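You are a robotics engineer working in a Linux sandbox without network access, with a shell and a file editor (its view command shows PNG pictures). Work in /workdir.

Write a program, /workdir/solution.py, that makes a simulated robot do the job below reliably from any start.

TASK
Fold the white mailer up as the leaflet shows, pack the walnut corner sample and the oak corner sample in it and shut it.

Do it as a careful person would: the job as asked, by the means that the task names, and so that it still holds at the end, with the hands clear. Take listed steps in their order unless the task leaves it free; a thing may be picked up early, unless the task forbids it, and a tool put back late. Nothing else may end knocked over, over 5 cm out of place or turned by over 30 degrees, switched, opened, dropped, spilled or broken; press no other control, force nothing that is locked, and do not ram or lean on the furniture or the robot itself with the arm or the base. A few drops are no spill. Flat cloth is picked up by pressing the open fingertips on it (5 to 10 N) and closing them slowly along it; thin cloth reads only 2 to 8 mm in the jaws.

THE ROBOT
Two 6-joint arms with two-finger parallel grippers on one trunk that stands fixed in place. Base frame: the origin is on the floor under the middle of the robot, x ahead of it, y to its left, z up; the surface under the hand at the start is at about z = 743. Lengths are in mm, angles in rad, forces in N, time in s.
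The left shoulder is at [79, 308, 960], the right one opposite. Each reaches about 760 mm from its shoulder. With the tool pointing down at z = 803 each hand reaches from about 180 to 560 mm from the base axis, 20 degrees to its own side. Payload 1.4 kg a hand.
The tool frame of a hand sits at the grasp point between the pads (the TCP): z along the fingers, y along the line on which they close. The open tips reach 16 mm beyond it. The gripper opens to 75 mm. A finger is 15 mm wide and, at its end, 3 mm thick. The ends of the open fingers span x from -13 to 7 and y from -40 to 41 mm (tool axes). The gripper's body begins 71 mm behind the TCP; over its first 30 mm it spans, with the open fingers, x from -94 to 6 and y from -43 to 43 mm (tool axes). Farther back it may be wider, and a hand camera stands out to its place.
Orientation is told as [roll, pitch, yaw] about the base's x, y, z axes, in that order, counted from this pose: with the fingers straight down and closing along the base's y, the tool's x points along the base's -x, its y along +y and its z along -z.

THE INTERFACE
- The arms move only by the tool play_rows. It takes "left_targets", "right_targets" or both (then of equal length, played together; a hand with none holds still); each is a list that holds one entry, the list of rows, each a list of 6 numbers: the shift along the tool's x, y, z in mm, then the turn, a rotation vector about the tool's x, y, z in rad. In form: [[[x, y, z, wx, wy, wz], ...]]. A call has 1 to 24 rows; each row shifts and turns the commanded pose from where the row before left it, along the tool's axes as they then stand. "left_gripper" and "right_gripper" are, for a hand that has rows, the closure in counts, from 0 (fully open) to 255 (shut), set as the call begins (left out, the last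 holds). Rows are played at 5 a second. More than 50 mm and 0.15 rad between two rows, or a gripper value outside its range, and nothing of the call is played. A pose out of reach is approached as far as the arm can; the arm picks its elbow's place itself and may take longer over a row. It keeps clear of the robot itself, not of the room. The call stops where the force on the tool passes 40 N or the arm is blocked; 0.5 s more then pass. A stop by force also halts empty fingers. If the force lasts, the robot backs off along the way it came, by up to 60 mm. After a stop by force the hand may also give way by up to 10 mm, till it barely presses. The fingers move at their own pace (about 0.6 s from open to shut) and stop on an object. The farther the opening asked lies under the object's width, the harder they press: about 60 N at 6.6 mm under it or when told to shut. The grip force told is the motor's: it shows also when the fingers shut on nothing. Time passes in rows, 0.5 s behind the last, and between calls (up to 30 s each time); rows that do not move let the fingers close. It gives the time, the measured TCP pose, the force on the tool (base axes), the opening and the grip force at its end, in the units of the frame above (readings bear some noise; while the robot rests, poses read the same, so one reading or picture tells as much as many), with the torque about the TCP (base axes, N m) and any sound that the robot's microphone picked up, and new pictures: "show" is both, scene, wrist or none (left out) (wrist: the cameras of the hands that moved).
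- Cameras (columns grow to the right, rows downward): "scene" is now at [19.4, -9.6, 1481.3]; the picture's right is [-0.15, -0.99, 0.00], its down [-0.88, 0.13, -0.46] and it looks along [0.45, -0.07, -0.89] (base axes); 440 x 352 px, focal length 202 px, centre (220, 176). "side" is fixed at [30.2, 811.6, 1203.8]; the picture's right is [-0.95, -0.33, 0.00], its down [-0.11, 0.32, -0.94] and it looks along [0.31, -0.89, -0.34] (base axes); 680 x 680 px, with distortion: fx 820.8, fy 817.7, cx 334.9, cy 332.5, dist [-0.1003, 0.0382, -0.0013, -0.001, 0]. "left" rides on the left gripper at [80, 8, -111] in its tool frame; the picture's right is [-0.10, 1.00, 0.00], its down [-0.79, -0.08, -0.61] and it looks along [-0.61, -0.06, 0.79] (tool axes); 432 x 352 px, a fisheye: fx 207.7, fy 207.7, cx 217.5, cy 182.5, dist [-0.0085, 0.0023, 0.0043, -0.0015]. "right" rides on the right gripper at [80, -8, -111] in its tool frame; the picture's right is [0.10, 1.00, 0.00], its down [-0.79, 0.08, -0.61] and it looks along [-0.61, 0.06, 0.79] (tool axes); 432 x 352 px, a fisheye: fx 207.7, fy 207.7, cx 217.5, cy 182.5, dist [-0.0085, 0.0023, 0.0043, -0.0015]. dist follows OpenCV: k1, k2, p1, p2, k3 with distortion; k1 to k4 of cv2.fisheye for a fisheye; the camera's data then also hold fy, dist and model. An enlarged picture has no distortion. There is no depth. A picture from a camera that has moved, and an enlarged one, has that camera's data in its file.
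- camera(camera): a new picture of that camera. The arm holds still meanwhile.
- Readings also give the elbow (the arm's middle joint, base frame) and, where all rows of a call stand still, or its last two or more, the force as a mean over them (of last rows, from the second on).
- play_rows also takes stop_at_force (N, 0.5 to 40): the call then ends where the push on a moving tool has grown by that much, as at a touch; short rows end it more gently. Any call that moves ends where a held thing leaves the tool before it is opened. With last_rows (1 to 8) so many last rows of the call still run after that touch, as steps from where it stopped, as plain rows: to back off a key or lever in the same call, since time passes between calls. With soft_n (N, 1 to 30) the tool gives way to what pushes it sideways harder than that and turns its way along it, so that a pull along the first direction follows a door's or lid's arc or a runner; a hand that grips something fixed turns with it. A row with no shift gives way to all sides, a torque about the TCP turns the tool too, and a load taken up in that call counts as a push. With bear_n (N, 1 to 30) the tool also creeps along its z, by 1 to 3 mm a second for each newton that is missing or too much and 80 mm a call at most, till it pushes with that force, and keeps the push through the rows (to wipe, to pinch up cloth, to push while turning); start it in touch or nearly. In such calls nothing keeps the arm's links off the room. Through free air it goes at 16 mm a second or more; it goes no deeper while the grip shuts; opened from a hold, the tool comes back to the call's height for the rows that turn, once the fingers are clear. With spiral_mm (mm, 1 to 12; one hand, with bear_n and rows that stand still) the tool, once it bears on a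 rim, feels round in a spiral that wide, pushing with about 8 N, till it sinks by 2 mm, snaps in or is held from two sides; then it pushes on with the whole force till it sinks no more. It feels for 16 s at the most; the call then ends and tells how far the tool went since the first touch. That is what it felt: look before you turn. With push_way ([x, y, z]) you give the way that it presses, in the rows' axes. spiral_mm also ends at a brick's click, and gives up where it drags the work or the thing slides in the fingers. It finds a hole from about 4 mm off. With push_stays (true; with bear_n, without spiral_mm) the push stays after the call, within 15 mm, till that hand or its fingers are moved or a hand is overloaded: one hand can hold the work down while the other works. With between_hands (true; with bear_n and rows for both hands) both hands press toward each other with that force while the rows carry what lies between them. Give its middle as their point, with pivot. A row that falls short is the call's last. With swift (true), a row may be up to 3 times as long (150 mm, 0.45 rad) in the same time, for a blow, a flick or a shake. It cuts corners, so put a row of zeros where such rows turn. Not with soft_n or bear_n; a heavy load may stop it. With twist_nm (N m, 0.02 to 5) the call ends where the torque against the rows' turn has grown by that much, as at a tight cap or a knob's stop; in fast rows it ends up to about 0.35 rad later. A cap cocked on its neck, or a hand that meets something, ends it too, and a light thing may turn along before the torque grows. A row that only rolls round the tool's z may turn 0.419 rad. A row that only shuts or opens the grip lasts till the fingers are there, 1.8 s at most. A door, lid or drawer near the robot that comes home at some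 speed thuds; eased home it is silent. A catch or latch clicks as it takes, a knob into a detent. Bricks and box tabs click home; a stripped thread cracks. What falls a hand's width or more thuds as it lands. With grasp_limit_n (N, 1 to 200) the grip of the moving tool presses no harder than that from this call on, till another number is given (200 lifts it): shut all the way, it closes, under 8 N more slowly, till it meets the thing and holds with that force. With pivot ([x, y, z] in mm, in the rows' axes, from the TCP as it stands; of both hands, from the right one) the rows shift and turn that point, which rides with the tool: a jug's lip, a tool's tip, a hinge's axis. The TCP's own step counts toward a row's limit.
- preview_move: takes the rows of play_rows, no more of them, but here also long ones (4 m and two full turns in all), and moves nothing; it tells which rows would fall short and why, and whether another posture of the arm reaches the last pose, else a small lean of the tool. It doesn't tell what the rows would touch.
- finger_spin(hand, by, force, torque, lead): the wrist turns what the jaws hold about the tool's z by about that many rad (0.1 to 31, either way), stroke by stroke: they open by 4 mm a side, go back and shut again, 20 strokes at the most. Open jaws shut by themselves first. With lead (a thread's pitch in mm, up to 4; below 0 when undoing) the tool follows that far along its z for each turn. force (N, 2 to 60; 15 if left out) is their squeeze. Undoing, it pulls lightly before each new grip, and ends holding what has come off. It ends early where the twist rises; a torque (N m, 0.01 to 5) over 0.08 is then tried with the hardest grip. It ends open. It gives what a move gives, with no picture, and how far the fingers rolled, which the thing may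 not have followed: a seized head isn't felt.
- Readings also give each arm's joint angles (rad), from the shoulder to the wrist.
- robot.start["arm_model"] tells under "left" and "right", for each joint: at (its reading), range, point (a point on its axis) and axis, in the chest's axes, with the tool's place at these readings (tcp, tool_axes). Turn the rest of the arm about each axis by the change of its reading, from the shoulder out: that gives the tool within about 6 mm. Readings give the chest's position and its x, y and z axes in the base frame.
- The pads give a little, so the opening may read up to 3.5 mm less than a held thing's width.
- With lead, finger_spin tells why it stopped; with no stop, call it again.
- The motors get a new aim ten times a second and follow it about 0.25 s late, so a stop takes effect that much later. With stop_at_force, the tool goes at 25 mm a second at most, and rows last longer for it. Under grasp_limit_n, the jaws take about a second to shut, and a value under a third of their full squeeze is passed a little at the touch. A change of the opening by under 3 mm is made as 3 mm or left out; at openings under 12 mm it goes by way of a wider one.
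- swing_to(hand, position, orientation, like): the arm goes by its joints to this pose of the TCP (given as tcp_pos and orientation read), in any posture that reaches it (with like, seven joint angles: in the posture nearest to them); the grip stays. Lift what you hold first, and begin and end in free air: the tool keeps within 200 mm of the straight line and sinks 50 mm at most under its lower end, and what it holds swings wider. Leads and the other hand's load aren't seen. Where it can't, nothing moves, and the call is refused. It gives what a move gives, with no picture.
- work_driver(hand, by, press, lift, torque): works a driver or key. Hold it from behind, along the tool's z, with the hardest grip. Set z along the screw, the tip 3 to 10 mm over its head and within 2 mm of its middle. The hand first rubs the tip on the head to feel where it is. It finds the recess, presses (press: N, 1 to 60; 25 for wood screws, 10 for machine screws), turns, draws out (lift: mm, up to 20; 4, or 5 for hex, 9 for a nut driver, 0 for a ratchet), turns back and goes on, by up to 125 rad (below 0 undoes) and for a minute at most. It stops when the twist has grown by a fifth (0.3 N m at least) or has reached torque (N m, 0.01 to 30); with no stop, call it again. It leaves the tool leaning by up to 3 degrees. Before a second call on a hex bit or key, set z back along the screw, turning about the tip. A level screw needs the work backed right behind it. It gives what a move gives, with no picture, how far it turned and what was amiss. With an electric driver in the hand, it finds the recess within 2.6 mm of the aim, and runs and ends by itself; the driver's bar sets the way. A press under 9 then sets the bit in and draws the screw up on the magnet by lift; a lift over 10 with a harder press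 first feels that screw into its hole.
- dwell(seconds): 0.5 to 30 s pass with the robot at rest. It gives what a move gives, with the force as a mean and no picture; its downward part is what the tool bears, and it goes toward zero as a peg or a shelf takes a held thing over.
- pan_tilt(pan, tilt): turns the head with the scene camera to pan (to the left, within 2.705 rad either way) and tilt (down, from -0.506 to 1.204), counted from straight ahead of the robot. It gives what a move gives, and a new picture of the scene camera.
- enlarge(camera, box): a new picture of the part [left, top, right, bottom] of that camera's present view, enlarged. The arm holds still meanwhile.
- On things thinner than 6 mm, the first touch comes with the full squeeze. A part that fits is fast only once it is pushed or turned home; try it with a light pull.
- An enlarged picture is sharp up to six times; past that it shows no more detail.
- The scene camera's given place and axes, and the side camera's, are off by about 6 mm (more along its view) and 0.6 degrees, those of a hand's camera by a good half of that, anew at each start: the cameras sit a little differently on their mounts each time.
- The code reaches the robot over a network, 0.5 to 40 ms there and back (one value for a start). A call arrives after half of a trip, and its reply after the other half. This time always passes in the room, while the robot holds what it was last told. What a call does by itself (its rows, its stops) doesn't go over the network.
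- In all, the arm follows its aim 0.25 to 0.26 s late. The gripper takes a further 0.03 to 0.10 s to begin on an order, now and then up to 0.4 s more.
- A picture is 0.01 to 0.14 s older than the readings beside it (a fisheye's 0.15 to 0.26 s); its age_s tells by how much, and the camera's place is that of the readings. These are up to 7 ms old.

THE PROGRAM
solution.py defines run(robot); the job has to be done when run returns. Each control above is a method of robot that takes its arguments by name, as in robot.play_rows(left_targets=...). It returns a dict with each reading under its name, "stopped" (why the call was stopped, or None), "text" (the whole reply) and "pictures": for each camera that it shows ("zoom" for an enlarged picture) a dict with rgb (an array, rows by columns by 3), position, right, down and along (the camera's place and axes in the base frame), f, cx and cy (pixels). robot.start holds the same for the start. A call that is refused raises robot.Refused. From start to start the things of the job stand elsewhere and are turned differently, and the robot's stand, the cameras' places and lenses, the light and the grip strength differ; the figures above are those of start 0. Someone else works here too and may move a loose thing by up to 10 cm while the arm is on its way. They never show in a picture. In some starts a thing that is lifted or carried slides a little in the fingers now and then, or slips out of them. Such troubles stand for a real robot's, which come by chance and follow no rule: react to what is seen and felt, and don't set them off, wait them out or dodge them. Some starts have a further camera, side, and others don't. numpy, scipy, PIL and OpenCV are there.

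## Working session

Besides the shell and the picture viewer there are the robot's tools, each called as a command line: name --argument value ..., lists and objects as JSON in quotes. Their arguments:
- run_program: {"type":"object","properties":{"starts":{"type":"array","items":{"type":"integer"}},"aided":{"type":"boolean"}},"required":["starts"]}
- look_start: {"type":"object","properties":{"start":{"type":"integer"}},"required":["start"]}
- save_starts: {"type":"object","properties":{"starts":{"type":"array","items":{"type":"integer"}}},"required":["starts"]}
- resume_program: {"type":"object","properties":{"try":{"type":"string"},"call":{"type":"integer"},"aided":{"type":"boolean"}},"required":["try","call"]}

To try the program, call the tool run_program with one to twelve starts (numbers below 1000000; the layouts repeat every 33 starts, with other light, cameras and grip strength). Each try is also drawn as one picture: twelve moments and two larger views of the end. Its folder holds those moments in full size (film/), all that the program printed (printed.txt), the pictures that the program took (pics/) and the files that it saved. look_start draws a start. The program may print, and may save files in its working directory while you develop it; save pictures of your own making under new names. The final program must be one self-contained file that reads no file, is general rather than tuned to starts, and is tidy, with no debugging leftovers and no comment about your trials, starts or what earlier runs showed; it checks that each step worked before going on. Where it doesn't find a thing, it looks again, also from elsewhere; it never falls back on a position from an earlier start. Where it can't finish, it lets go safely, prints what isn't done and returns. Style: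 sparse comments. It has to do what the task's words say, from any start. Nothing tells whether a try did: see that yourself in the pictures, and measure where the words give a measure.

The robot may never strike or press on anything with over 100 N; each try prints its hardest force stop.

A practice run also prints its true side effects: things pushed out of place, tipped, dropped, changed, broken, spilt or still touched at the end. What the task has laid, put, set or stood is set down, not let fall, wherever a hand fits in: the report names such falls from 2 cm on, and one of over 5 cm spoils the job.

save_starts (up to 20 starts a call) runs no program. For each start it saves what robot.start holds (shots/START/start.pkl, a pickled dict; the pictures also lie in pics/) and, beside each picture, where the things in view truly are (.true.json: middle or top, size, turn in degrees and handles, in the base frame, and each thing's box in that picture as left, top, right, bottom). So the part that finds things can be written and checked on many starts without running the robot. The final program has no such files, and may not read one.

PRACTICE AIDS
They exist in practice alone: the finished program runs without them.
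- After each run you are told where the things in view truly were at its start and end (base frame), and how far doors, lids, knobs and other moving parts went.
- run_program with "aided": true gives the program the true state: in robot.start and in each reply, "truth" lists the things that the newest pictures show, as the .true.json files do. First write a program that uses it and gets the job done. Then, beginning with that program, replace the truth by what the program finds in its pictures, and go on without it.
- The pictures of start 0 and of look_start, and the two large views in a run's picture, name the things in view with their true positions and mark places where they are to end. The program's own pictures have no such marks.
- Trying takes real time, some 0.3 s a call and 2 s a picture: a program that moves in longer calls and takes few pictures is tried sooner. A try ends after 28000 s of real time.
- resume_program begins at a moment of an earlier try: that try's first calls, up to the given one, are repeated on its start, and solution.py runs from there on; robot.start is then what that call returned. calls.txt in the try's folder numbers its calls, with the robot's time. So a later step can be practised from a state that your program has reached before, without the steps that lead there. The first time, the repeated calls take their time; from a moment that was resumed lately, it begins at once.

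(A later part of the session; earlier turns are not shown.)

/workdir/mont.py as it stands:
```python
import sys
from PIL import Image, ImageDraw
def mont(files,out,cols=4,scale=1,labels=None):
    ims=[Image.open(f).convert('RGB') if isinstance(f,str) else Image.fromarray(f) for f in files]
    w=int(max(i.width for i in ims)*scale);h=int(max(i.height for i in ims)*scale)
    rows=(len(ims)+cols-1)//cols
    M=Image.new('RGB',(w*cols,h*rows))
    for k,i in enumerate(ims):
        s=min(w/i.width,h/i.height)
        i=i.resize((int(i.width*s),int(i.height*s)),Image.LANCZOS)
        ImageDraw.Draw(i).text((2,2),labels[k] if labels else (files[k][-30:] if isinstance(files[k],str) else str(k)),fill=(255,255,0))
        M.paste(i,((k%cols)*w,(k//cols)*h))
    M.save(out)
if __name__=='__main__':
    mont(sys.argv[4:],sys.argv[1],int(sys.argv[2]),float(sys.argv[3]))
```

```bash
cd /workdir && cat src/g_fold.py
```

```text
# Rolling a side: angles of its two creases, the fingers' places on the inner and outer wall, push inward and down.
# The upper crease is folded first and fully, else the tabs would hang over their slots.
ROLL = ((3, 18, 13, 36, 3, 1), (20, 25, 12, 33, 6.5, 3), (45, 28, 11, 29, 7, 8), (75, 28, 10, 25, 5, 14),
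        (100, 28, 10, 23, 3, 21), (100, 36, 20, 25, 2, 8), (100, 42, 32, 26, 2, 6), (100, 48, 40, 22, 2, 5),
        (92, 58, 50, 14, 1, 3))


def crease_moment(width, angle):
    return width * (0.6 + 0.003 * angle)


def outward(panel):
    return np.cross(EZ, PANELS[panel][2])


def across(out, lean, side, flip):
    """Jaws that close along `out`; the wrist leans by `lean` toward `out` and by `side` toward the camera."""
    heading = deg(np.arctan2(out[1], out[0])) + 90 * flip
    return turn(np.cross(EZ, out) * rad(lean)) @ tool_axes(heading, side, heading + 180)


def backed(T, by):
    return T @ frame(None, (0, 0, -by))


def outer_pad(R, out, opening):
    """The lowest corner of the pad that lies toward `out`, in the tool's axes."""
    return vec(np.clip(-40 * R[2, 0], -6, 6), opening / 2 * np.sign(R[:, 1] @ out), 16)


class Folder(Bench):
    """The single folds. Places and directions are in the axes of the mailer's base."""

    def spot(self, panel, point, angles=None):
        return apply(panel_frames(np.eye(4), {**self.angles, **(angles or {})})[panel], point)

    def at(self, place, R, point=TIP):
        return self.box @ frame(R, vec(*place) - R @ point)

    def way(self, direction):
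        return np.asarray(direction, float) @ self.box[:3, :3].T

    def where(self, hand, point=TIP):
        return apply(inverse(self.box) @ self.arms[hand].pose, point)

    def reach(self, hand, T, over, opening, within=None):
        self.travel(hand, T, self.table + over - 16, opening, check=self.check_place)
        if within:
            self.settle(hand, within=within)

    def stroke(self, hand, pose, force, steps, speed=50., **options):
        return self.move({hand: [pose(t) for t in steps]}, speed, {hand: self.way([force(t) for t in steps])}, **options)

    def press(self, hand, place, R, over, force=20.):
        self.arms[hand].point = TIP
        T = self.at((*place, 0)[:3], R)
        if not self.arms[hand].push.any() or span(T, self.arms[hand].goal) > 10:
            self.reach(hand, shifted(T, 14 * EZ), over, 0, 2)
            self.move({hand: shifted(T, EZ)}, 20)
        self.move({}, pushes={hand: -force * EZ})

    def hold_base(self, hand, force=20.):
        s = SIDE[hand]
        self.press(hand, (-8, 52 * s), tool_axes(-90 * s, 24, 112 * s), 120, force)

    def lift_off(self, hand, by=(0, 0, 60)):
        self.move({}, pushes={hand: NO_PUSH})
        self.move({hand: shifted(self.arms[hand].goal, self.way(by))}, 100)

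    def stand_by(self, hand):
        s = SIDE[hand]
        self.travel(hand, self.at((-30, 230 * s, 130), tool_axes(-90 * s, 22, 90 * s)), self.table + 95)

    def pry(self, hand, panel, edge, flip, side, angle, squeeze=9, weight=19.):
        """One finger stands behind the crease; the other takes the flat panel by its edge and tips it up."""
        arm, out = self.arms[hand], outward(panel)
        R = across(out, 3, side, flip)
        pad, edge = outer_pad(R, out, 75), vec(*edge, -HALF) + 3.5 * out
        arm.point = pad * (1, 0, 1)
        self.reach(hand, self.at(edge + 8 * EZ, R, pad), 60, 75, 1.5)
        self.move({hand: self.at(edge - 1.5 * EZ, R, pad)}, 20)
        self.move({}, pushes={hand: -8 * EZ})
        self.grip({hand: 64})
        heel = pad * (1, -arm.opening / 75, 1)
        arm.point = heel * (1, 0.75, 1)
        self.move({}, pushes={hand: -weight * EZ})
        r = self.grip({hand: 35}, grasp_limit_n=squeeze)
        LOG('pry', self.where(hand, heel * (1, -1, 1)) - edge + 3.5 * out, arm.opening, r[hand + '_grasp_force'])
        if arm.opening < 50:
            return
        arm.point = heel
        self.move({hand: [self.at(self.where(hand, heel), across(out, -t, side, flip), heel) for t in (0, angle / 2, angle)]}, 35)
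        LOG('tilted', arm.opening)

    def end_pry(self, hand, panel):
        self.grip({hand: 75})
        T = shifted(self.arms[hand].goal, self.way(25 * EZ + 4 * outward(panel)))
        self.move({hand: [T, shifted(T, 25 * EZ)]}, 60, {hand: [NO_PUSH] * 2})

    def pry_side(self, hand):
        s = SIDE[hand]
        self.pry(hand, hand + ' inner', (-10, END_Y * s), -s, 0, 42)
        self.end_pry(hand, hand + ' inner')

    def pry_front(self):
        self.pry('left', 'front', (-129.7, 50), 1, 20, 32, 9, 21)
        self.end_pry('left', 'front')

    def fold_front(self):
        """A pad lifts the loosened wall by its edge and bends it far over, since it springs back."""
        arm, edge, begin = self.arms['left'], vec(-129.7, 62, -HALF), self.angles['front']

        def pose(t, off=0.):
            place = (self.spot('front', edge, {'front': t}) - 13 * EZ if t < 85 else
                     self.spot('front', edge + 13 * EX, {'front': t}))
            R = across(-EX, np.interp(t, (30, 60, 90, 150), (6, 12, 4, -8)), 18, 1)
            return self.at((place[0] - off, place[1], max(place[2], 0.5)), R, arm.point)

        def force(t):
            return vec(np.interp(t, (10, 30, 60, 85, 140), (9, 7.5, 5, 3.8, 2.5)), 0, np.interp(t, (30, 90, 140), (1, 0, -4)))

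        R = across(-EX, 0, 18, 1)
        arm.point = outer_pad(R, -EX, 64)
        self.reach('left', shifted(pose(begin, 8), 20 * EZ), 70, 64, 2)
        self.move({'left': [pose(begin, 8), pose(begin, -1)]}, 25)
        self.move({}, pushes={'left': self.way(force(begin))})
        self.stroke('left', pose, force, np.linspace(begin, max(begin, 75), 8)[1:], 40)
        SEE(self, 'left', 75)
        arm.point = outer_pad(R, -EX, 25)
        self.stroke('left', pose, force, (84, 92, 100, 110, 120, 130, 140, 148), 40, openings={'left': 25})
        SEE(self, 'left', 'front peak')
        self.robot.dwell(seconds=10)
        self.stroke('left', pose, lambda t: force(t) * (t - 90) / 70, (135, 120, 105, 95), 40)
        self.move({'left': [pose(85), pose(72), pose(65, 6)]}, 15, {'left': [NO_PUSH] * 3})
        self.lift_off('left')

    def pin(self, t, y=None, off=0.):
        """The shut left fingers, lying under the lid while the back wall stands at t."""
        def by(angles, values):
            return np.interp(t, angles, values)
        point = (by((30, 70), (186, 172)), y or by((10, 28), (128, 84)), by((28, 80), (-22, -3)) - off)
        R = tool_axes(by((30, 90), (8, -5)), by((10, 28, 50, 130), (57, 80, 78, 70)), by((30, 90), (98, 85)))
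        return self.at(self.spot('back', point, {'back': t}), R, vec(6, 0, 16))

    def pry_wing(self):
        self.pry('left', 'left wing', (205, 151.3), -1, 22, 29, 8, 20)
        self.end_pry('left', 'left wing')

    def slip_under_lid(self):
        """The left fingers get under the lid by way of the loosened wing."""
        self.arms['left'].point = vec(6, 0, 16)
        self.reach('left', self.pin(11, 175), 120, 0, 3)
        self.move({'left': self.pin(11, 138)}, 50)
        SEE(self, 'left', 'under')
        self.move({'left': [self.pin(17, 132), self.pin(22, 110), self.pin(26)]}, 50,
                  {'left': self.way([(0, 0, 1), (0, -3, 1.5), (0, -3, 1.5)])})
        SEE(self, 'left', 'taken')

    def reach_under_lid(self):
        t = self.angles['back']
        self.arms['left'].point = vec(6, 0, 16)
        self.reach('left', self.pin(t, 190, 8), 0, 0, 3)
        self.move({'left': [self.pin(t, 84, 8), self.pin(t)]}, 60)

    def push_back(self, end):
        begin = self.angles['back']

        def force(t):
            return vec(-np.sin(rad(t)), 0, np.cos(rad(t))) * np.interp(t - begin, (0, 30), (1, 2.4))
        self.stroke('left', self.pin, force, np.linspace(begin, end, 10)[1:])
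        SEE(self, 'left', 'back peak')

    def loosen_back(self):
        self.push_back(88)
        self.move({'left': [self.pin(t) for t in (70, 55, 42)]}, 80, {'left': NO_PUSH})
        self.lift_off('right')

    def fold_back(self):
        self.push_back(146)
        self.robot.dwell(seconds=10)
        self.move({'left': [self.pin(t) for t in (130, 115, 100, 88)]}, 40, {'left': NO_PUSH})
        self.move({'left': [self.pin(80), self.pin(70)]}, 12)
        self.move({'left': [self.pin(62, 84, 10), self.pin(62, 190, 10)]}, 100)

    def pinch_pose(self, hand, panel, point, lean, angles, flip=1):
        """The jaws on both faces of a flap of the raised lid, coming from the side."""
        s, self.arms[hand].point = SIDE[hand], TIP
        R = turn(EY * np.pi / 2) @ tool_axes(-90 * s * flip, lean, 90 * s)
        return panel_frames(self.box, {**self.angles, **angles})[panel] @ frame(R, vec(*point, 0) - R @ TIP)

    def pinch(self, hand, T, opening, force):
        self.reach(hand, backed(T, 60), 0, opening)
        self.move({hand: T}, 60)
        self.settle(hand, within=3)
        self.grip({hand: 0}, grasp_limit_n=force)

    def straighten_wing(self, hand):
        """A wing that leans inward would catch the side wall."""
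        panel = hand + ' wing'
        bent, back, flat = (self.pinch_pose(hand, panel, (205, 122 * SIDE[hand]), 60, {panel: t}) for t in (self.angles[panel], -17, -4))
        self.pinch(hand, bent, 60, 6)
        self.move({hand: back}, 40)
        SEE(self, hand, 'wing back', (50, 0, 130))
        self.move({hand: flat}, 40, openings={hand: 40})
        self.move({hand: backed(flat, 60)}, 80)

    def fold_ear(self, hand, wall):
        s, name, arm = SIDE[hand], f'{hand} {wall} ear', self.arms[hand]
        arm.point = vec(-7, 0, 16)

        def pose(t, off=0.):
            place = self.spot(name, (96 if wall == 'back' else -96, 155 * s, -4 - off), {name: t})
            toward = np.interp(t, (0, 40), (108, 132)) if wall == 'back' else 95
            return self.at(place, tool_axes(-(71 + toward / 4) * s, np.interp(t, (20, 80), (55, 44)), toward * s), arm.point)

        def force(t):
            return panel_frames(np.eye(4), {**self.angles, name: t})[name][:3, 2] * crease_moment(57, t) / 50

        begin = self.angles.get(name, 0)
        self.reach(hand, shifted(pose(begin, 16), self.way((0, 25 * s, 50))), 130, 0)
        self.move({hand: pose(begin, 16)}, 80)
        self.stroke(hand, pose, force, [*np.linspace(begin, 150, 10), 135, 115, 100])
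        self.move({hand: [pose(85), pose(70)]}, 15, {hand: [NO_PUSH] * 2})
        self.move({hand: shifted(pose(70, 10), 70 * EZ)}, 100)

    def ear_jaws(self, hand, y, z):
        self.arms[hand].point = vec(-22, 0, -6)
        return self.at((0, y * SIDE[hand], z), tool_axes(90 * SIDE[hand], 52, 90 * SIDE[hand]), self.arms[hand].point)

    def straddle_ears(self, hand):
        s = SIDE[hand]
        corners = np.array([self.spot(f'{hand} {wall} ear', (x, 150 * s, 0)) for wall, x in (('front', -121), ('back', 121))])
        y, z = s * corners[:, 1].mean(), corners[:, 2].max()
        self.reach(hand, self.ear_jaws(hand, y, z + 14), 130, 75, 2.5)
        self.move({hand: self.ear_jaws(hand, y, z - 3)}, 20, {hand: -3 * EZ})
        SEE(self, hand, 'on')

    def clamp_ears(self, hand, *openings):
        """The jaws draw the two ears of one side together and down, which holds both walls upright."""
        for opening in openings:
            T = self.ear_jaws(hand, np.interp(opening, (30, 32, 62), (86, 92, 112)), 42 + opening / 3)
            self.move({hand: T}, 20, {hand: -8 * EZ}, {hand: opening})
            SEE(self, hand, opening, (20, 0, 30))

    def side_pose(self, hand, y, z, lean, point=TIP):
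        s = SIDE[hand]
        return self.at((-18, s * y, z), across(s * EY, lean, np.interp(lean, (20, 50, 75), (20, 16, 8)), -s), point)

    def behind_side(self, hand, t):
        radius, a = np.interp(t, (0, 15, 80), (88, 50, 54)), rad(t)
        return self.side_pose(hand, WALL_Y + radius * np.cos(a) + 3 * np.sin(a),
                              max(4, radius * np.sin(a) - 6 * np.cos(a)), np.interp(t, (10, 40), (62, 78)))

    def raise_side(self, hand, begin):
        def force(t):
            return vec(0, -SIDE[hand] * 2.5, 1.5 * np.cos(rad(t))) * min(1, (t - begin) / 15)
        self.stroke(hand, lambda t: self.behind_side(hand, t), force, np.linspace(begin, 90, 7), 35)
        SEE(self, hand, 'raised', (0, 100 * SIDE[hand], 50))

    def side_jaws(self, hand, top, inner, along, height):
        s, angles = SIDE[hand], {hand + ' outer': 90, hand + ' top': top, hand + ' inner': inner}
        tips = self.spot(hand + ' inner', (0, s * (INNER_Y + along), -HALF), angles), vec(0, s * (WALL_Y + HALF), height)
        span, middle = tips[0] - tips[1], np.mean(tips, 0)
        return self.side_pose(hand, s * middle[1], middle[2], deg(np.arctan2(span[2], -s * span[1]))), np.linalg.norm(span)

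    def straddle_side(self, hand):
        T, opening = self.side_jaws(hand, *ROLL[0][:4])
        self.move({hand: shifted(T, self.way(12 * SIDE[hand] * EY))}, 40, {hand: NO_PUSH})
        self.grip({hand: opening})

    def roll_side(self, hand, rows=ROLL):
        """One finger stays on the outer wall; the other wipes the inner wall over and down."""
        for *shape, inward, down in rows:
            T, opening = self.side_jaws(hand, *shape)
            self.move({hand: T}, 35, {hand: self.way((0, -SIDE[hand] * inward, -down))}, {hand: opening}, grasp_limit_n=20)
            SEE(self, hand, f'{shape[:2]}', (0, 100 * SIDE[hand], 50))

    def squeeze_side(self, hand):
        """The tabs scrape over the base; tilting the shut jaws then draws them into the slots."""
        out, other = self.way((0, SIDE[hand], 0)), self.arms[OTHER[hand]]
        hold, opening = other.push, other.opening
        self.move({hand: self.side_pose(hand, 97, 13, -8)}, 20, {hand: 2 * out}, {hand: 34})
        for lean in (-15, -22):
            self.move({hand: self.side_pose(hand, 103, 14, -3)}, 20, {hand: 3 * out}, {hand: 0}, grasp_limit_n=200)
            SIDES(self, hand, 'squeezed')
            self.move({}, pushes={other.hand: hold / 4}, openings={other.hand: opening + 5})
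            self.move({hand: self.side_pose(hand, 105, 50, lean, vec(-13, 0, -18))}, 20, {hand: 0.8 * lean * EZ})
            SIDES(self, hand, 'tilted')
            self.move({}, pushes={hand: -5 * EZ, other.hand: hold}, openings={other.hand: opening})
            self.move({hand: self.side_pose(hand, 105, 20, 0)}, 40, {hand: NO_PUSH}, {hand: 45})
            SIDES(self, hand, 'open')

    def seat_side(self, hand):
        self.heard = ''
        self.angles.update({hand + ' outer': 90, hand + ' top': 90, hand + ' inner': 90})
        for _ in range(4):
            self.squeeze_side(hand)
            if 'click' in self.heard or DRY:
                self.locked.add(hand)
                self.angles.update(dict.fromkeys(self.locked_creases(), 90), front=89.5, back=89.5)
                self.lift_off(hand)
                return
            self.roll_side(hand, ROLL[:4:-1] + ROLL[4:])
        raise Trouble('the tabs did not click')

    def spread_ears(self, hand):
        """The jaws pass between the two ears and open, which bends both far over."""
        s, arm = SIDE[hand], self.arms[hand]
        arm.point, R = vec(6, 0, 0), turn(-EY * rad(9)) @ tool_axes(90 * s, 10, 90 * s)

        def go(y, opening, speed, push=0.):
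            self.move({hand: self.at((1, s * y, 35), R, arm.point)}, speed, {hand: self.way((0, -s * push, 0))}, {hand: opening})
            SEE(self, hand, y)
        self.reach(hand, self.at((1, s * 140, 35), R, arm.point), 90, 36, 2.5)
        for step in ((85, 36, 50, 3), (70, 55, 30, 3), (52, 75, 30, 2), (70, 75, 20), (85, 55, 15), (130, 40, 15)):
            go(*step)

    def back_lid(self, hand):
        """Presses the base down, with the wrist as a stop before the upright lid."""
        self.press(hand, (-18, 30 * SIDE[hand]), tool_axes(0, 19, 180), 85, 8)
        self.lean_on_base(hand, 10, 20)

    def lean_on_base(self, hand, lean, force):
        T = self.at(apply(inverse(self.box) @ self.arms[hand].goal, TIP), tool_axes(0, lean, 180))
        self.move({hand: T}, 40, {hand: -force * EZ})

    def flap_pose(self, hand, panel, t, opening, off=0.):
        """The jaws astride a wing's crease, with the front pad's end on the wing."""
        s = SIDE[hand]
        R, point = tool_axes(90 * s, 55, 90 * s), (203, 135 * s, -HALF - off)
        self.arms[hand].point = vec(3, -np.sign(R[0, 1]) * opening / 2, 16)
        return self.at(self.spot(panel, point, {panel: t}), R, self.arms[hand].point)

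    def squeeze_flap(self, hand, panel, push):
        for t in (130, 150, 175):
            opening = 42 * np.sin(rad(t)) + 2 if t < 170 else 0
            self.move({hand: self.flap_pose(hand, panel, t, max(opening, 8))}, 30,
                      {hand: self.way(push) * (175 - t) / 50}, {hand: opening})
            SEE(self, hand, t, (50, 0, 130))

    def free_flap(self, hand, panel):
        for t, opening in ((150, 26), (130, 44), (110, 64), (85, 75)):
            self.move({hand: self.flap_pose(hand, panel, t, opening)}, 20, {hand: NO_PUSH}, {hand: opening})
            SEE(self, hand, t, (50, 0, 130))
        self.move({hand: backed(self.arms[hand].goal, 50)}, 80)

    def fold_wing(self, hand):
        panel = hand + ' wing'
        begin = self.angles.get(panel, 0)

        def force(t):
            return 2.2 * vec(-np.cos(rad(t - 10)), -SIDE[hand] * np.sin(rad(t - 10)), 0)

        T = self.flap_pose(hand, panel, begin, 58, 18)
        self.reach(hand, backed(T, 50), 0, 58)
        self.move({hand: T}, 80)
        self.stroke(hand, lambda t: self.flap_pose(hand, panel, t, 58), force, np.linspace(begin, 112, 8)[1:])
        self.squeeze_flap(hand, panel, (0, -2 * SIDE[hand], 0))

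    def fold_tuck(self, hand):
        """One hand pinches the tuck flap and turns it till it slopes down; the other can then take it over."""
        begin = vec(self.angles['lid'], self.angles['tuck'])
        end, lean = vec(np.clip(begin[0] + 7, 8, 25), 102), np.interp(begin.sum(), (0, 70), (79, 89))

        def pose(lid, tuck):
            return self.pinch_pose(hand, 'tuck', (290, 73 * SIDE[hand]), lean, {'lid': lid, 'tuck': tuck}, -1)

        self.pinch(hand, pose(*begin), np.interp(begin[1], (0, 70), (50, 22)), 200)
        self.move({}, pushes={hand: -7 * EZ})
        self.move({hand: [pose(*angles) for angles in np.linspace(begin, end, 10)[1:]]}, 80)
        self.angles.update(lid=end[0], tuck=end[1])
        SEE(self, hand, 'twist', (50, 0, 130))

    def lid_jaws(self, hand, lid, tuck, on_tuck, gap=0.):
        """The jaws astride the edge where lid and tuck flap meet: pose and opening."""
        s, angles = SIDE[hand], {'lid': lid, 'tuck': tuck}
        tips = (self.spot('lid', (TUCK_X - np.interp(lid, (0, 60), (max(10, tuck - 102), 36)), 20 * s, -HALF - gap), angles),
                self.spot('tuck', (TUCK_X + on_tuck, 20 * s, -HALF), angles))
        span = tips[0] - tips[1]
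        R = turn(-EY * np.arctan2(span[2], span[0])) @ tool_axes(-87 * s, np.interp(lid, (0, 50), (62, 40)), 95 * s)
        self.arms[hand].point = vec(5, 0, 16)
        return self.at(np.mean(tips, 0), R, self.arms[hand].point), np.linalg.norm(span)

    def take_over(self, hand):
        other, lid, tuck = OTHER[hand], self.angles['lid'], self.angles['tuck']
        T, opening = self.lid_jaws(hand, lid, tuck, 42, 8)
        self.reach(hand, shifted(T, 25 * EZ), 0, opening, 2.5)
        self.move({hand: T}, 20, {hand: -5 * EZ})
        SEE(self, hand, 'on', (50, 0, 130))
        free = shifted(self.arms[other].goal, -7 * panel_frames(self.box, self.angles)['tuck'][:3, 2])
        self.move({other: free}, 20, {other: NO_PUSH}, {other: 19})
        SEE(self, other, 'open', (50, 0, 130))
        self.move({other: backed(free, 60)}, 80)
        SEE(self, hand, 'taken', (50, 0, 130))
        self.stand_by(other)

    def lid_lag(self, hand):
        """By how many degrees about the lid's crease the hand trails its aim."""
        arm, hinge = self.arms[hand], self.spot('back', (LID_X, 0, 0))
        aim, now = (apply(inverse(self.box) @ T, arm.point) - hinge for T in (arm.goal, arm.pose))
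        return deg(np.arctan2(-aim[0], aim[2]) - np.arctan2(-now[0], now[2]))

    def swing_lid(self, hand, *lids, extra=0.):
        for lid in lids:
            T, opening = self.lid_jaws(hand, lid, 123, 37)
            self.move({hand: T}, 40, {hand: -(np.interp(lid, (0, 60), (6, 2)) + extra) * EZ}, {hand: opening})
            SEE(self, hand, f'{lid:.0f} lag {self.lid_lag(hand):.0f}', (0, 0, 100))

    def shut_lid(self, hand):
        """The jaws keep the tuck flap bent till its edge is behind the front wall, and then let it out."""
        self.swing_lid(hand, *np.linspace(self.angles['lid'], 60, 5), 70)
        for extra in (2, 4, 6):
            if self.lid_lag(hand) > 2:
                self.swing_lid(hand, 70, extra=extra)
        if self.lid_lag(hand) > 15:
            self.swing_lid(hand, 40, 15, -10, -25)
            self.angles.update(lid=5, tuck=65)
        else:
            for lid, tuck, along in ((74, 116, 30), (77, 100, 24), (80, 75, 20), (84, 40, 18), (90, 10, 16)):
                T, opening = self.lid_jaws(hand, lid, tuck, along)
                self.move({hand: T}, 30, {hand: -4 * EZ}, {hand: opening})
                SEE(self, hand, lid, (0, 0, 60))
            self.move({}, pushes={hand: -9 * EZ})
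            SEE(self, hand, 'home', (0, 0, 60))
            self.angles.update(lid=90, tuck=90)
        self.move({hand: shifted(self.arms[hand].goal, 25 * EZ)}, 30, {hand: NO_PUSH}, {hand: 75})
        self.lift_off(hand, (0, 0, 45))
```

```bash
cd /workdir && python3 mont.py m.png 3 1 runs/112_start15/snap_*.jpg && cat src/i_job.py && cat e_full.py
```

```text
class Job(Carrier):
    """The folds in the leaflet's order, each looked at and repeated till it has worked."""

    def until(self, what, done, act, tries=6, look=None):
        for _ in range(tries):
            if done():
                return
            STAGE(self, what)
            try:
                act()
            except Trouble as trouble:
                LOG('TROUBLE', trouble, [f'{f.name}:{f.lineno}' for f in traceback.extract_tb(trouble.__traceback__)[1:]])
                self.withdraw()
            (look or self.look)()
        if not done():
            raise Trouble(f'could not {what}')

    def tune_arms(self):
        for hand in SIDE:
            if not (self.calibrate(hand) or self.find_blank() or self.calibrate(hand)):
                raise Trouble(f'the {hand} hand\'s camera does not show the mailer')

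    def set_up(self):
        pose, share = match_blank(self.overview(), self.head, self.table)
        self.middle_y = pose[1, 3] if share > 0.5 else 0.
        self.rest()
        self.find_blank()
        self.survey()
        self.tune_arms()
        self.find_samples()
        self.arrange()

    def arrange(self):
        goal = self.work_place()
        LOG('goal', goal[:2, 3], heading_of(goal), self.awkwardness(goal), self.awkwardness(self.box))

        def well_placed():
            return np.sqrt(self.awkwardness(self.box)) < np.sqrt(self.awkwardness(goal)) + 0.8

        in_place = well_placed()
        route = [self.box] if in_place else self.route(goal)
        kept_clear = self.plan.filled([apply(route[-1], zone) for zone in LOW_ZONES])
        kept_clear |= self.plan.distance(np.max([self.blank_cover(pose) for pose in route], 0)) < 15
        self.until('put the samples aside', lambda: not self.in_the_way(kept_clear), lambda: self.park(kept_clear), 8, self.find_samples)
        if not in_place:
            self.until('slide the mailer within reach', well_placed, lambda: self.slide(self.route(goal)), 8, self.find_blank)
            self.tune_arms()

    def look_inside(self):
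        self.look()
        self.find_samples()

    def fill(self):
        self.rest()
        self.look_inside()
        self.until('pack the samples', lambda: all(map(self.in_tray, self.samples)), self.pack, 9, self.look_inside)

    def bend(self, hand):
        return self.angles[hand + ' top'] + self.angles[hand + ' inner']

    def loosen_side(self, hand):
        self.pry_side(hand)
        self.angles.update({hand + ' top': 3, hand + ' inner': 18})
        self.rest(hand)

    def loosen_front(self):
        self.pry_front()
        self.angles['front'] = 10
        self.move({'left': shifted(self.arms['left'].goal, self.way((0, 40, 20)))}, 100)

    def raise_front(self):
        self.press('right', (30, -50), tool_axes(100, 45, -100), 110, 26)
        self.look()
        self.fold_front()
        self.angles['front'] = 80
        self.lift_off('right')

    def loosen_wing(self):
        self.pry_wing()
        self.angles['left wing'] = 12
        self.rest('left')

    def raise_back(self):
        self.stand_by('left')
        if self.angles['back'] > 28:
            self.reach_under_lid()
        else:
            self.hold_base('right')
            self.look()
            self.slip_under_lid()
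            self.angles['back'] = 26
            self.loosen_back()
            self.angles['back'] = 42
        self.press('right', (-20, -163), tool_axes(0, 35, -90), 90, 24)
        self.look()
        if self.angles['back'] < 25:
            raise Trouble('the lid was not lifted')
        self.fold_back()
        self.angles['back'] = 78
        self.lift_off('right')

    def flatten_wing(self, hand):
        self.hold_base(OTHER[hand], 14)
        self.look()
        self.straighten_wing(hand)
        self.angles[hand + ' wing'] = -2

    def turn_ears(self, hand):
        self.stand_by(hand)
        self.hold_base(OTHER[hand])
        self.look()
        for wall in ('back', 'front'):
            if self.angles[f'{hand} {wall} ear'] < 60:
                self.fold_ear(hand, wall)
                self.angles[f'{hand} {wall} ear'] = 75

    def lift_side(self, hand):
        self.arms[hand].point = TIP
        self.reach(hand, self.side_pose(hand, 255, 5, 62), 90, 0, 2)
        self.look()
        self.raise_side(hand, 0)
        self.angles.update({hand + ' outer': 90, hand + ' front ear': 90, hand + ' back ear': 90})

    def lock_left(self):
        self.stand_by('left')
        self.hold_base('right')
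        self.lift_side('left')
        self.move({'left': [self.behind_side('left', t) for t in (70, 50, 35)]}, 60, {'left': NO_PUSH})
        self.angles['left outer'] = 40
        self.lift_off('right', (0, 0, 110))
        self.look()
        self.straddle_ears('right')
        self.clamp_ears('right', 62, 50, 42)
        self.angles.update(front=84, back=82)
        self.look()
        self.raise_side('left', 35)
        self.clamp_ears('right', 36, 32, 30)
        self.angles.update({'front': 88, 'back': 86, 'left outer': 90})
        self.look()
        self.straddle_side('left')
        self.roll_side('left')
        self.seat_side('left')
        self.move({}, pushes={'right': -5 * EZ})
        self.lift_off('right', (0, 0, 40))

    def lock_right(self):
        self.press('left', (-10, 101, 65), tool_axes(90, 35, 90), 80, 20)
        self.spread_ears('right')
        self.lift_off('right')
        self.lift_off('left', (0, 0, 20))
        self.angles.update({'right front ear': 88, 'right back ear': 88})
        self.look()
        self.press('left', (0, 52), tool_axes(-90, 24, 120), 95, 24)
        self.lift_side('right')
        self.look()
        self.straddle_side('right')
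        self.roll_side('right')
        self.stand_by('left')
        self.seat_side('right')

    def turn_wing(self, hand):
        other = OTHER[hand]
        self.stand_by(hand)
        self.back_lid(other)
        self.fold_wing(hand)
        self.free_flap(hand, hand + ' wing')
        self.angles[hand + ' wing'] = 90
        self.lean_on_base(other, 19, 4)
        self.lift_off(other, (0, 0, 85))
        self.stand_by(other)

    def fold_up(self):
        angles = self.angles
        for hand in ('right', 'left'):
            self.until(f'loosen the {hand} side', lambda: self.bend(hand) > 12, lambda: self.loosen_side(hand))
        self.until('loosen the left wing', lambda: angles['left wing'] > 7 or angles['back'] > 10, self.loosen_wing)
        self.until('loosen the front wall', lambda: angles['front'] > 7, self.loosen_front)
        self.until('raise the front wall', lambda: angles['front'] > 68, self.raise_front)
        self.until('raise the back wall', lambda: angles['back'] > 66, self.raise_back)
        self.until('flatten the left wing', lambda: angles['left wing'] < 6, lambda: self.flatten_wing('left'))
        for hand in SIDE:
            self.until(f'turn the {hand} ears in', lambda: min(angles[hand + ' front ear'], angles[hand + ' back ear']) > 60,
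                       lambda: self.turn_ears(hand))
        self.until('lock the left side', lambda: 'left' in self.locked, self.lock_left, 1)
        self.until('lock the right side', lambda: 'right' in self.locked, self.lock_right, 1)
        for hand in ('right', 'left'):
            self.until(f'fold the {hand} wing', lambda: angles[hand + ' wing'] > 83, lambda: self.turn_wing(hand))

    def close_lid(self):
        self.fold_tuck('left')
        self.take_over('right')
        self.shut_lid('right')
        self.rest()

    def look_at_lid(self):
        self.look()
        self.look_from_side()

    def shut(self):
        self.until('shut the lid', lambda: self.angles['lid'] > 85, self.close_lid, 3, self.look_at_lid)
        self.rest()


def run(robot): full(robot,'fold_up shut','006_start22/ck_cal.pkl') if DRY else full(robot)
```

View /workdir/m.png

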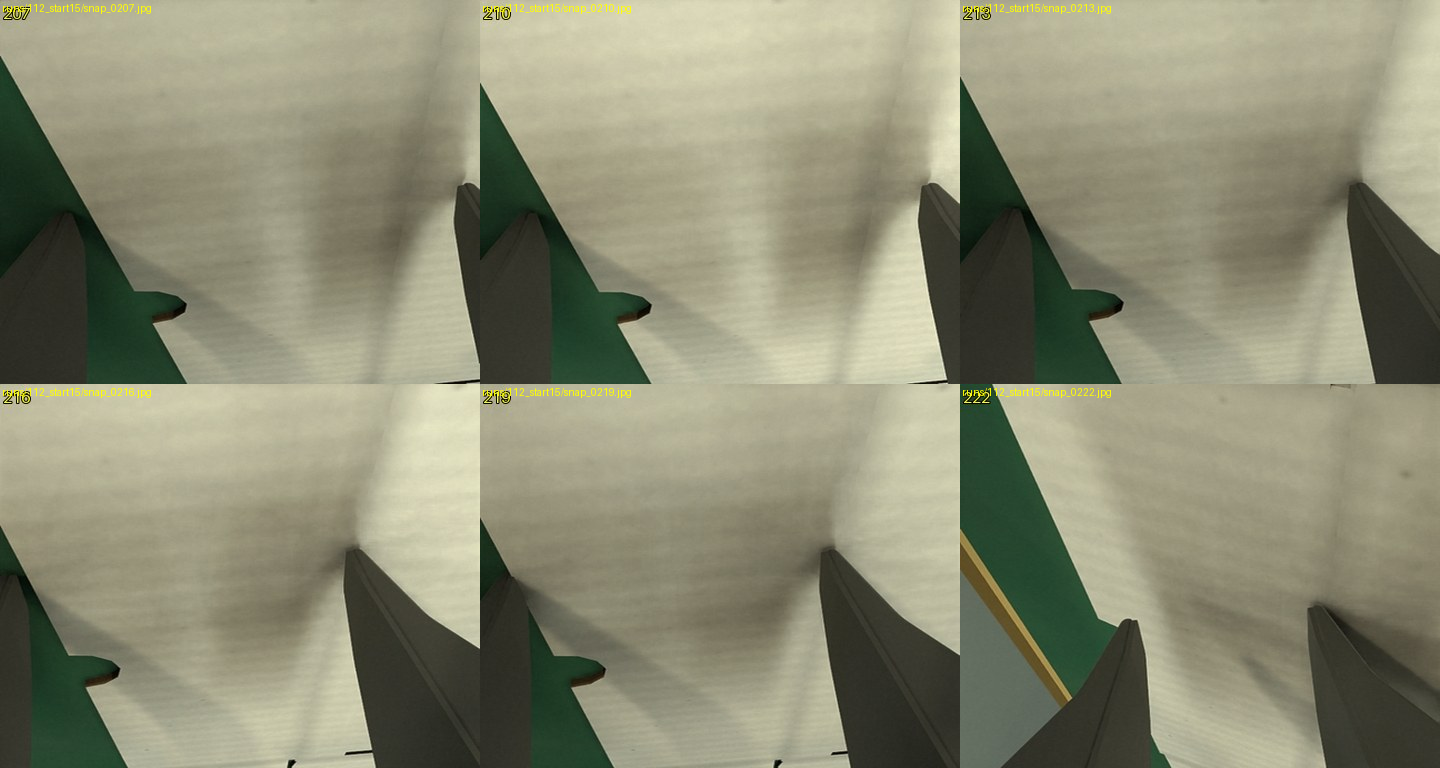

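```bash
cd /workdir && cat src/e_arm.py
```

```text
STICTION = vec(5.5, 24, 15, 12, 14, 12) / 1000
BACKLASH = vec(2.9, 1.5, 0.7, 1.6, 2.1, 1.5) / 1000
SAG = vec(0, 0, 0, 3.5, 2, 0) / 1000
STIFFNESS = vec(80, 80, 80, 10, 10, 10) * 1000
# Spread of the base's shift and turn, the joints' zeros, the camera's shift and turn, and the fading shift (mm, mrad).
SPREAD = vec(15, 15, 15, 12, 12, 12, 10, 15, 15, 60, 60, 60, 3, 3, 3, 5, 5, 5, 4, 4, 5, 25)
UNDOING = np.array([(0.22, 0, 0), (0, -0.17, -0.044), (-0.05, 0, 0)])
TIP = vec(0, 0, 16)
NO_PUSH, NO_LOAD = np.zeros(3), np.zeros((0, 3))
SLAB = (vec(-200, -470, 822), vec(160, 470, 895))


def slab_distance(points):
    return np.linalg.norm(np.maximum(0, np.maximum(SLAB[0] - points, points - SLAB[1])), axis=-1)


def gap(a, b):
    """Least distance between two sets of balls."""
    return (np.linalg.norm(a[:, None, :3] - b[None, :, :3], axis=2) - a[:, None, 3] - b[None, :, 3]).min()


def span(A, B):
    D = inverse(A) @ B
    return max(np.linalg.norm(apply(D, TIP) - TIP), 130 * np.linalg.norm(turn_vector(D[:3, :3])))


def divided(path, step):
    return [blend(A, B, t, TIP) for A, B in zip(path, path[1:])
            for t in np.linspace(0, 1, 2 + int(span(A, B) / step))[1:]]


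def shortfall(reply):
    """By how much (about mm) a row fell short."""
    return max([0] + [max(float(mm), 20 * float(angle))
                      for mm, angle in re.findall(r'short by ([\d.]+) mm and ([\d.]+) rad', reply['text'])])


def hand_skin(opening):
    """Points on the fingers and on the palm, in the tool's axes."""
    points = [(x, y, z) for x in np.linspace(-94, 8, 9) for y in np.linspace(-43, 43, 8) for z in (-69, -86)]
    for back in range(0, 81, 10):
        thick, wide = np.interp(back, (0, 30, 75), (2.3, 7.5, 28)), np.interp(back, (0, 55), (7, 57))
        points += [(x, s * (opening / 2 + y), 16 - back) for x in np.linspace(-wide, 6, 2 + back // 15)
                   for y in (0, thick) for s in (1, -1)]
    return np.array(points)


def arm_balls(hand, T, j, opening):
    """The hand without its fingertips and the forearm, as rows of x, y, z and radius."""
    wide = max(33., opening / 2 + 12)
    palm = [(x, y, -76, 12) for x in (-6, -44, -82) for y in (-wide, 0, wide)]
    balls = np.array(palm + [(-44, 0, -120, 34), (-44, 0, -166, 38), (40, 0, -115, 8), (87, 0, -115, 20)])
    _, joints, axes = chain(hand, j)
    arm = [joints[4] + 58 * axes[4]] + [joints[3] + t * (joints[2] - joints[3]) for t in np.linspace(0, 1, 6)]
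    return np.r_[np.c_[apply(T, balls[:, :3]), balls[:, 3]], np.c_[arm, [38] * 7]]


class Arm:
    """One arm: its readings, its calibration and the aim that it was last given."""

    def __init__(self, hand, reading):
        self.hand = hand
        self.errors = np.zeros(len(SPREAD))
        self.command = self.pose_in(reading)
        self.mount = None
        self.read(reading)
        self.aim, self.lead, self.push = self.joints.copy(), np.zeros(6), NO_PUSH
        self.point, self.way, self.friction = TIP, np.zeros(6), np.array([STICTION, STICTION])

    def pose_in(self, reading):
        R = Rotation.from_euler('xyz', reading[self.hand + '_orientation']).as_matrix() @ DOWN
        return frame(R, reading[self.hand + '_tcp_pos'])

    def read(self, reading):
        self.raw = self.pose_in(reading)
        self.joints = solve_joints(self.hand, self.raw)[0]
        self.opening = reading[self.hand + '_opening']
        self.force = vec(*reading[self.hand + '_force'])
        self.lag = solve_joints(self.hand, self.command)[0] - self.joints
        self.links = self.joints - BACKLASH * np.clip(1.5 * self.lag / STICTION, -1, 1)

    def base(self, errors):
        shoulder = vec(60, 300 * SIDE[self.hand], 960)
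        return nudge(frame(None, shoulder), errors[:6]) @ frame(None, -shoulder)

    def joint_errors(self, j, errors):
        """The joints' zeros, their sag, and a shift that undoes the zeros' effect but fades as the arm stretches."""
        T, points, axes = chain(self.hand, j)
        lever = np.sum(np.cross(apply(T, (-44, 0, -110)) - points, -EZ) * axes, 1)
        J = np.r_[np.cross(axes, T[:3, 3] - points).T, axes.T] + 1e-6 * np.eye(6)
        step = np.linalg.solve(J, np.r_[UNDOING @ errors[9:12] + errors[18:21], 0, 0, 0])
        step /= max(1, 1000 * np.abs(step).max() / max(40, 120 + errors[21]))
        return errors[6:12] / 1000 + SAG * np.tanh(lever / 15) + step

    def pose_at(self, j, errors=None):
        errors = self.errors if errors is None else errors
        return self.base(errors) @ forward(self.hand, j + self.joint_errors(j, errors))

    def joints_for(self, T):
        true, margin = solve_joints(self.hand, inverse(self.base(self.errors)) @ T)
        j = true
        for _ in range(8):
            j, last = true - self.joint_errors(np.maximum(j, LOW), self.errors), j
            if np.abs(j - last).max() < 0.002:
                break
        return j, min((j - LOW).min(), (HIGH - j).min(), margin + 0.12)

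    @property
    def pose(self):
        return self.pose_at(self.links)

    @property
    def goal(self):
        return self.pose_at(self.aim)

    @property
    def camera(self):
        return nudge(self.pose @ self.mount, self.errors[12:18])

    def balls(self, T, opening=None):
        base = self.base(self.errors)
        T = inverse(base) @ T
        balls = arm_balls(self.hand, T, solve_joints(self.hand, T)[0], self.opening if opening is None else opening)
        return np.c_[apply(base, balls[:, :3]), balls[:, 3]]

    def body_gap(self, j, opening=None):
        """The room that is left before the robot's guard stops the arm short of its body."""
        balls = arm_balls(self.hand, forward(self.hand, j), j, self.opening if opening is None else opening)
        return (slab_distance(balls[:, :3]) - balls[:, 3]).min() - 22

    def parts(self):
        """The arm as it stands, as sets of balls whose hulls cover it."""
        skin, balls = hand_skin(self.opening), self.balls(self.pose)
        hand = np.c_[apply(self.pose, skin), np.zeros(len(skin))]
        joints = np.c_[apply(self.base(self.errors), chain(self.hand, self.joints)[1]), [48] * 6]
        fingers = [hand[(skin[:, 2] > -68) & (s * skin[:, 1] >= 0)] for s in (1, -1)]
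        rod = np.c_[balls[[9, 12], :3], (8, 8)]
        return fingers + [hand[skin[:, 2] < -68], rod, balls[12:13], balls[9:11], balls[[10, 13]], balls[[10, 14]],
                          joints[1:3], joints[2:4]]

    def calibrate(self, views):
        """views: link angles with the camera pose that was seen there. Returns each view's miss in mm."""
        def misses(errors):
            out = []
            for j, camera in views:
                T = self.pose_at(j, errors)
                D = inverse(T) @ camera @ inverse(nudge(self.mount, errors[12:18]))
                out.append(np.r_[D[:3, 3], 200 * turn_vector(D[:3, :3])])
            return np.array(out)
        for loss in ('soft_l1', 'cauchy'):
            self.errors = least_squares(lambda e: np.r_[misses(e).ravel() / 0.7, e / SPREAD], self.errors,
                                        loss=loss, f_scale=3, x_scale=SPREAD, max_nfev=20).x
        return np.linalg.norm(misses(self.errors), axis=1)

    def commanded(self):
        """The pose to ask for so that the soft joints reach the aim and give the push."""
        T, points, axes = chain(self.hand, self.aim)
        give = np.cross(axes, apply(T, self.point) - points) / STIFFNESS[:, None]
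        for slant in (0, 0.05, 0.1, 0.15, 0.2):
            push = self.push + slant * max(0, -self.push[2]) * EX
            j = np.clip(self.aim + self.lead + give @ push, LOW + 0.005, HIGH - 0.005)
            if self.push[2] > -2 or self.body_gap(j) > -3:
                break
        return forward(self.hand, j)

    def sliding_lag(self, way):
        return np.where(way > 0, self.friction[0], -self.friction[1])

    def step_to(self, T, push):
        j = self.joints_for(T)[0]
        d = j - self.aim
        full = self.sliding_lag(d) + np.sign(d) * BACKLASH
        self.lead += (full - self.lead) * np.minimum(np.abs(d) / 0.003, 1)
        self.aim, self.push = j, push
        self.way = np.where(np.abs(d) > 0.003, np.sign(d), 0)
        return self.commanded()

    def learn_friction(self):
        for row, way in enumerate((1, -1)):
            seen = np.clip(way * self.lag, 0.2 * STICTION, 1.7 * STICTION)
            self.friction[row] += 0.4 * (seen - self.friction[row]) * (self.way == way)

    def trim(self):
        """Moves the few joints that bring the fingertip home best, and lets the others stick."""
        T, points, axes = chain(self.hand, self.joints)
        J = np.cross(axes, apply(T, TIP) - points).T
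        miss = apply(self.goal, TIP) - apply(self.pose, TIP)
        options = []
        for n in (1, 2, 3):
            for used in map(list, itertools.combinations(range(5), n)):
                d = np.zeros(6)
                d[used] = np.linalg.solve(J[:, used].T @ J[:, used] + 900 * np.eye(n), J[:, used].T @ miss)
                doubt = np.where(d * self.way > 0, 0.002, 0.003)[used] * np.linalg.norm(J[:, used], axis=0)
                skew = 60 * axes.T @ (self.links + d - self.aim)
                options.append((np.sum((J @ d - miss) ** 2) + np.sum(doubt ** 2) + np.sum(skew ** 2), d))
        d = min(options, key=lambda o: o[0])[1]
        lag = np.sign(d) * np.maximum(np.abs(self.sliding_lag(d)), np.minimum(np.sign(d) * self.lag, 2 * STICTION))
        self.lead, self.way = self.joints + d + lag - self.aim, np.sign(d)
        return self.commanded()


class Hands:
    """Moves both arms along paths of true tool poses."""

    def __init__(self, robot):
        self.robot = robot
        self.arms = {hand: Arm(hand, robot.start) for hand in SIDE}
        self.heard = ''
        self.load = NO_LOAD
        self.astray = set()
        self.table = 750.

    def clearance(self, hand, T, opening=None):
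        """How far (about mm) a pose is from the joints' limits, the robot's body and the board."""
        arm = self.arms[hand]
        (j, margin), balls = arm.joints_for(T), arm.balls(T, opening)
        return vec(200 * margin - 6, arm.body_gap(j, opening), (balls[:, 2] - balls[:, 3]).min() - self.table)

    def room(self, hand, T, opening=None):
        return self.clearance(hand, T, opening).min()

    def reachable(self, hand, T):
        """The pose itself, or the nearest one that the arm can take with its working point in the same place."""
        arm = self.arms[hand]
        if self.room(hand, T) > 2:
            return T

        def misses(j):
            P = arm.pose_at(j)
            D = inverse(T) @ P
            return np.r_[3 * (apply(D, arm.point) - arm.point), turn_vector(D[:3, :3]) * (30, 15, 30),
                         np.minimum(self.clearance(hand, P)[1:] - 4, 0)]
        low, high = LOW + 0.045, HIGH - 0.045
        fits = [least_squares(misses, np.clip(j, low + 0.01, high - 0.01), bounds=(low, high), max_nfev=25, ftol=1e-3)
                for j in (arm.joints_for(T)[0], arm.aim)]
        best = min(fits, key=lambda fit: fit.cost)
        RELAXED(self, hand, T, arm.pose_at(best.x))
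        if best.cost > 60 and not DRY:
            raise Trouble(f'a place is out of the {hand} hand\'s reach')
        return arm.pose_at(best.x)

    def take(self, reply):
        if 'left_tcp_pos' in reply:
            for arm in self.arms.values():
                arm.read(reply)
        self.heard += ' '.join(line for line in reply['text'].split('\n') if 'click' in line or 'thud' in line)
        return reply

    def within_row_limits(self, poses):
        fine = {hand: [self.arms[hand].command] for hand in poses}
        for group in zip(*poses.values()):
            starts = [fine[hand][-1] for hand in poses]
            steps = [inverse(A) @ B for A, B in zip(starts, group)]
            n = 1 + int(max(max(np.linalg.norm(D[:3, 3]) / 48, np.linalg.norm(turn_vector(D[:3, :3])) / 0.145)
                            for D in steps))
            for hand, A, B in zip(poses, starts, group):
                fine[hand] += [blend(A, B, (i + 1) / n, np.zeros(3)) for i in range(n)]
        return fine

    def send(self, poses, openings=None, **options):
        for hand, mm in (openings or {}).items():
            options[hand + '_gripper'] = int(np.clip(round(255 * (1 - mm / 75)), 0, 255))
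        while True:
            fine = self.within_row_limits(poses)
            for hand, path in fine.items():
                steps = [inverse(A) @ B for A, B in zip(path, path[1:25])]
                options[hand + '_targets'] = [[np.r_[D[:3, 3], turn_vector(D[:3, :3])].tolist() for D in steps]]
            reply = self.robot.play_rows(**options)
            stop, done = reply['stopped'] or '', len(steps)
            wanted = {hand: [arm.command] for hand, arm in self.arms.items()}
            for hand, arm in self.arms.items():
                arm.command = arm.pose_in(reply) if stop else fine[hand][done] if hand in fine else arm.command
            self.take(reply)
            self.astray = set() if stop else self.astray | set(fine) if shortfall(reply) else self.astray
            # Card that only brushes both fingers counts as held, and its leaving ends the call.
            if 'left the tool' in stop and not len(self.load):
                done = min(done, max(1, int(re.search(r'row (\d+)', stop + ' row 1').group(1)) - 1))
                left = {hand: path[done:done + 1] + path[done:] for hand, path in fine.items()}
                poses = {hand: left.get(hand) or wanted[hand] * max(map(len, left.values())) for hand in SIDE}
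            elif stop or shortfall(reply) > 1.5:
                for arm in self.arms.values():
                    arm.aim, arm.lead, arm.push = arm.joints.copy(), np.zeros(6), NO_PUSH
                raise Trouble('a move was cut short')
            else:
                poses = {hand: path[done + 1:] for hand, path in fine.items()}
                if not any(poses.values()):
                    return reply

    def renew_command(self, hand):
        """A row that fell short leaves the command unknown; a swing on the spot sets it anew."""
        arm = self.arms[hand]
        angles = Rotation.from_matrix(arm.command[:3, :3] @ DOWN).as_euler('xyz')
        try:
            self.take(self.robot.swing_to(hand=hand, position=arm.command[:3, 3].tolist(), orientation=angles.tolist()))
            self.astray.discard(hand)
        except self.robot.Refused as e:
            LOG('REFUSED', e)

    def move(self, paths, speed=60., pushes=None, openings=None, **options):
        """paths: for each hand a pose or equally many poses. pushes: the force to reach, at the end or at each pose."""
        pushes = pushes or {}
        paths = {h: [self.arms[h].goal] + (list(p) if np.ndim(p) == 3 else [p]) for h, p in paths.items()}
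        count = max([2] + [len(p) for p in paths.values()])
        for hand in {**(openings or {}), **pushes}:
            paths.setdefault(hand, [self.arms[hand].goal] * count)
        marks = []
        for k in range(count - 1):
            length = max(span(p[k], p[k + 1]) for p in paths.values())
            n = max(int(np.ceil(length / (speed / 5) - 0.01)), 3 if pushes and count == 2 else 1)
            marks += [(k, (i + 1) / n) for i in range(n)]
        poses = {}
        for hand, p in paths.items():
            arm = self.arms[hand]
            path = [self.reachable(hand, blend(p[k], p[k + 1], t, TIP)) for k, t in marks]
            push = np.asarray(pushes.get(hand, arm.push), float)
            push = np.r_[[arm.push], push] if push.ndim == 2 else np.linspace(arm.push, push, count)
            poses[hand] = [arm.step_to(T, (1 - t) * push[k] + t * push[k + 1]) for T, (k, t) in zip(path, marks)]
        return self.send(poses, openings, **options)

    def settle(self, *hands, within=1.5, tries=4):
        """In free air: brings the fingertips to their aim."""
        self.send({h: [self.arms[h].command] for h in hands})
        for _ in range(tries):
            for h in hands:
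                self.arms[h].learn_friction()
            hands = [h for h in hands if self.miss(h) > within]
            if not hands:
                break
            self.send({h: [self.arms[h].trim()] * 2 for h in hands})

    def miss(self, hand):
        arm = self.arms[hand]
        return np.linalg.norm(apply(arm.pose, TIP) - apply(arm.goal, TIP))

    def grip(self, openings, **options):
        return self.send({h: [self.arms[h].command] * 2 for h in openings}, openings, **options)

    def obstacles(self):
        return np.zeros((1, 3))

    def crowding(self, hand, poses, opening, things):
        """How much a path comes too near to the things, the other arm and the arm's own limits."""
        arm, other = self.arms[hand], self.arms[OTHER[hand]]
        skin, beside, total = np.r_[hand_skin(opening), self.load], other.balls(other.goal), 0.
        for T in poses:
            balls = arm.balls(T, opening)
            body = np.r_[np.c_[apply(T, skin), np.zeros(len(skin))], balls[9:]]
            free = (things.query(body[:, :3], distance_upper_bound=60)[0] - body[:, 3]).min()
            total += max(0, 14 - free) ** 2 + max(0, 32 - gap(balls, beside)) ** 2 + 4 * max(0, 4 - self.room(hand, T, opening)) ** 2
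        return total

    def travel(self, hand, B, over=0., opening=None, speed=200., check=None):
        """Through free air: up to the height `over`, across by the clearest of several detours, and down."""
        arm, things = self.arms[hand], cKDTree(self.obstacles())
        A, opening = arm.goal, arm.opening if opening is None else opening
        B = self.reachable(hand, B)
        if arm.push.any():
            self.move({}, pushes={hand: NO_PUSH})
        A1, B1 = (self.reachable(hand, shifted(T, EZ * max(0., over - apply(T, TIP)[2]))) for T in (A, B))
        detours = itertools.product((0, -30, -70, 40), SIDE[hand] * vec(0, 60, 140), (0, 40, 100))
        options = []
        for detour in sorted(detours, key=np.linalg.norm):
            A2, B2 = shifted(A1, detour), shifted(B1, detour)
            ja, jb = arm.joints_for(A2)[0], arm.joints_for(B2)[0]
            across = []
            for t in np.linspace(0, 1, 7):
                T = arm.pose_at(ja + t * (jb - ja))
                straight = frame(T[:3, :3], (1 - t) * A2[:3, 3] + t * B2[:3, 3])
                across.append(straight if arm.joints_for(straight)[1] > 0 else T)
            for path in ([A1, *across[1:-1], B1], [A1, *across, B1]):
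                cost = self.crowding(hand, divided(path, 18), min(opening, arm.opening), things)
                options.append((cost + 0.3 * np.linalg.norm(detour), path))
            if min(cost for cost, _ in options) < 0.3 * np.linalg.norm(detour) + 10:
                break
        cost, path = min(options, key=lambda o: o[0])
        if cost > 150: LOG('CROWDED', hand, cost, [f.name for f in traceback.extract_stack()[-4:-1]])
        if span(A, A1) > 1:
            self.move({hand: A1}, speed / 2)
        narrower = {hand: opening} if opening < arm.opening - 3 else None
        self.move({hand: path[1:]}, speed, openings=narrower, grasp_limit_n=200)
        if hand in self.astray:
            self.renew_command(hand)
        if opening > arm.opening + 3:
            self.grip({hand: opening})
        if check:
            check()
        if span(B1, B) > 1:
            self.move({hand: B}, speed / 2)
```

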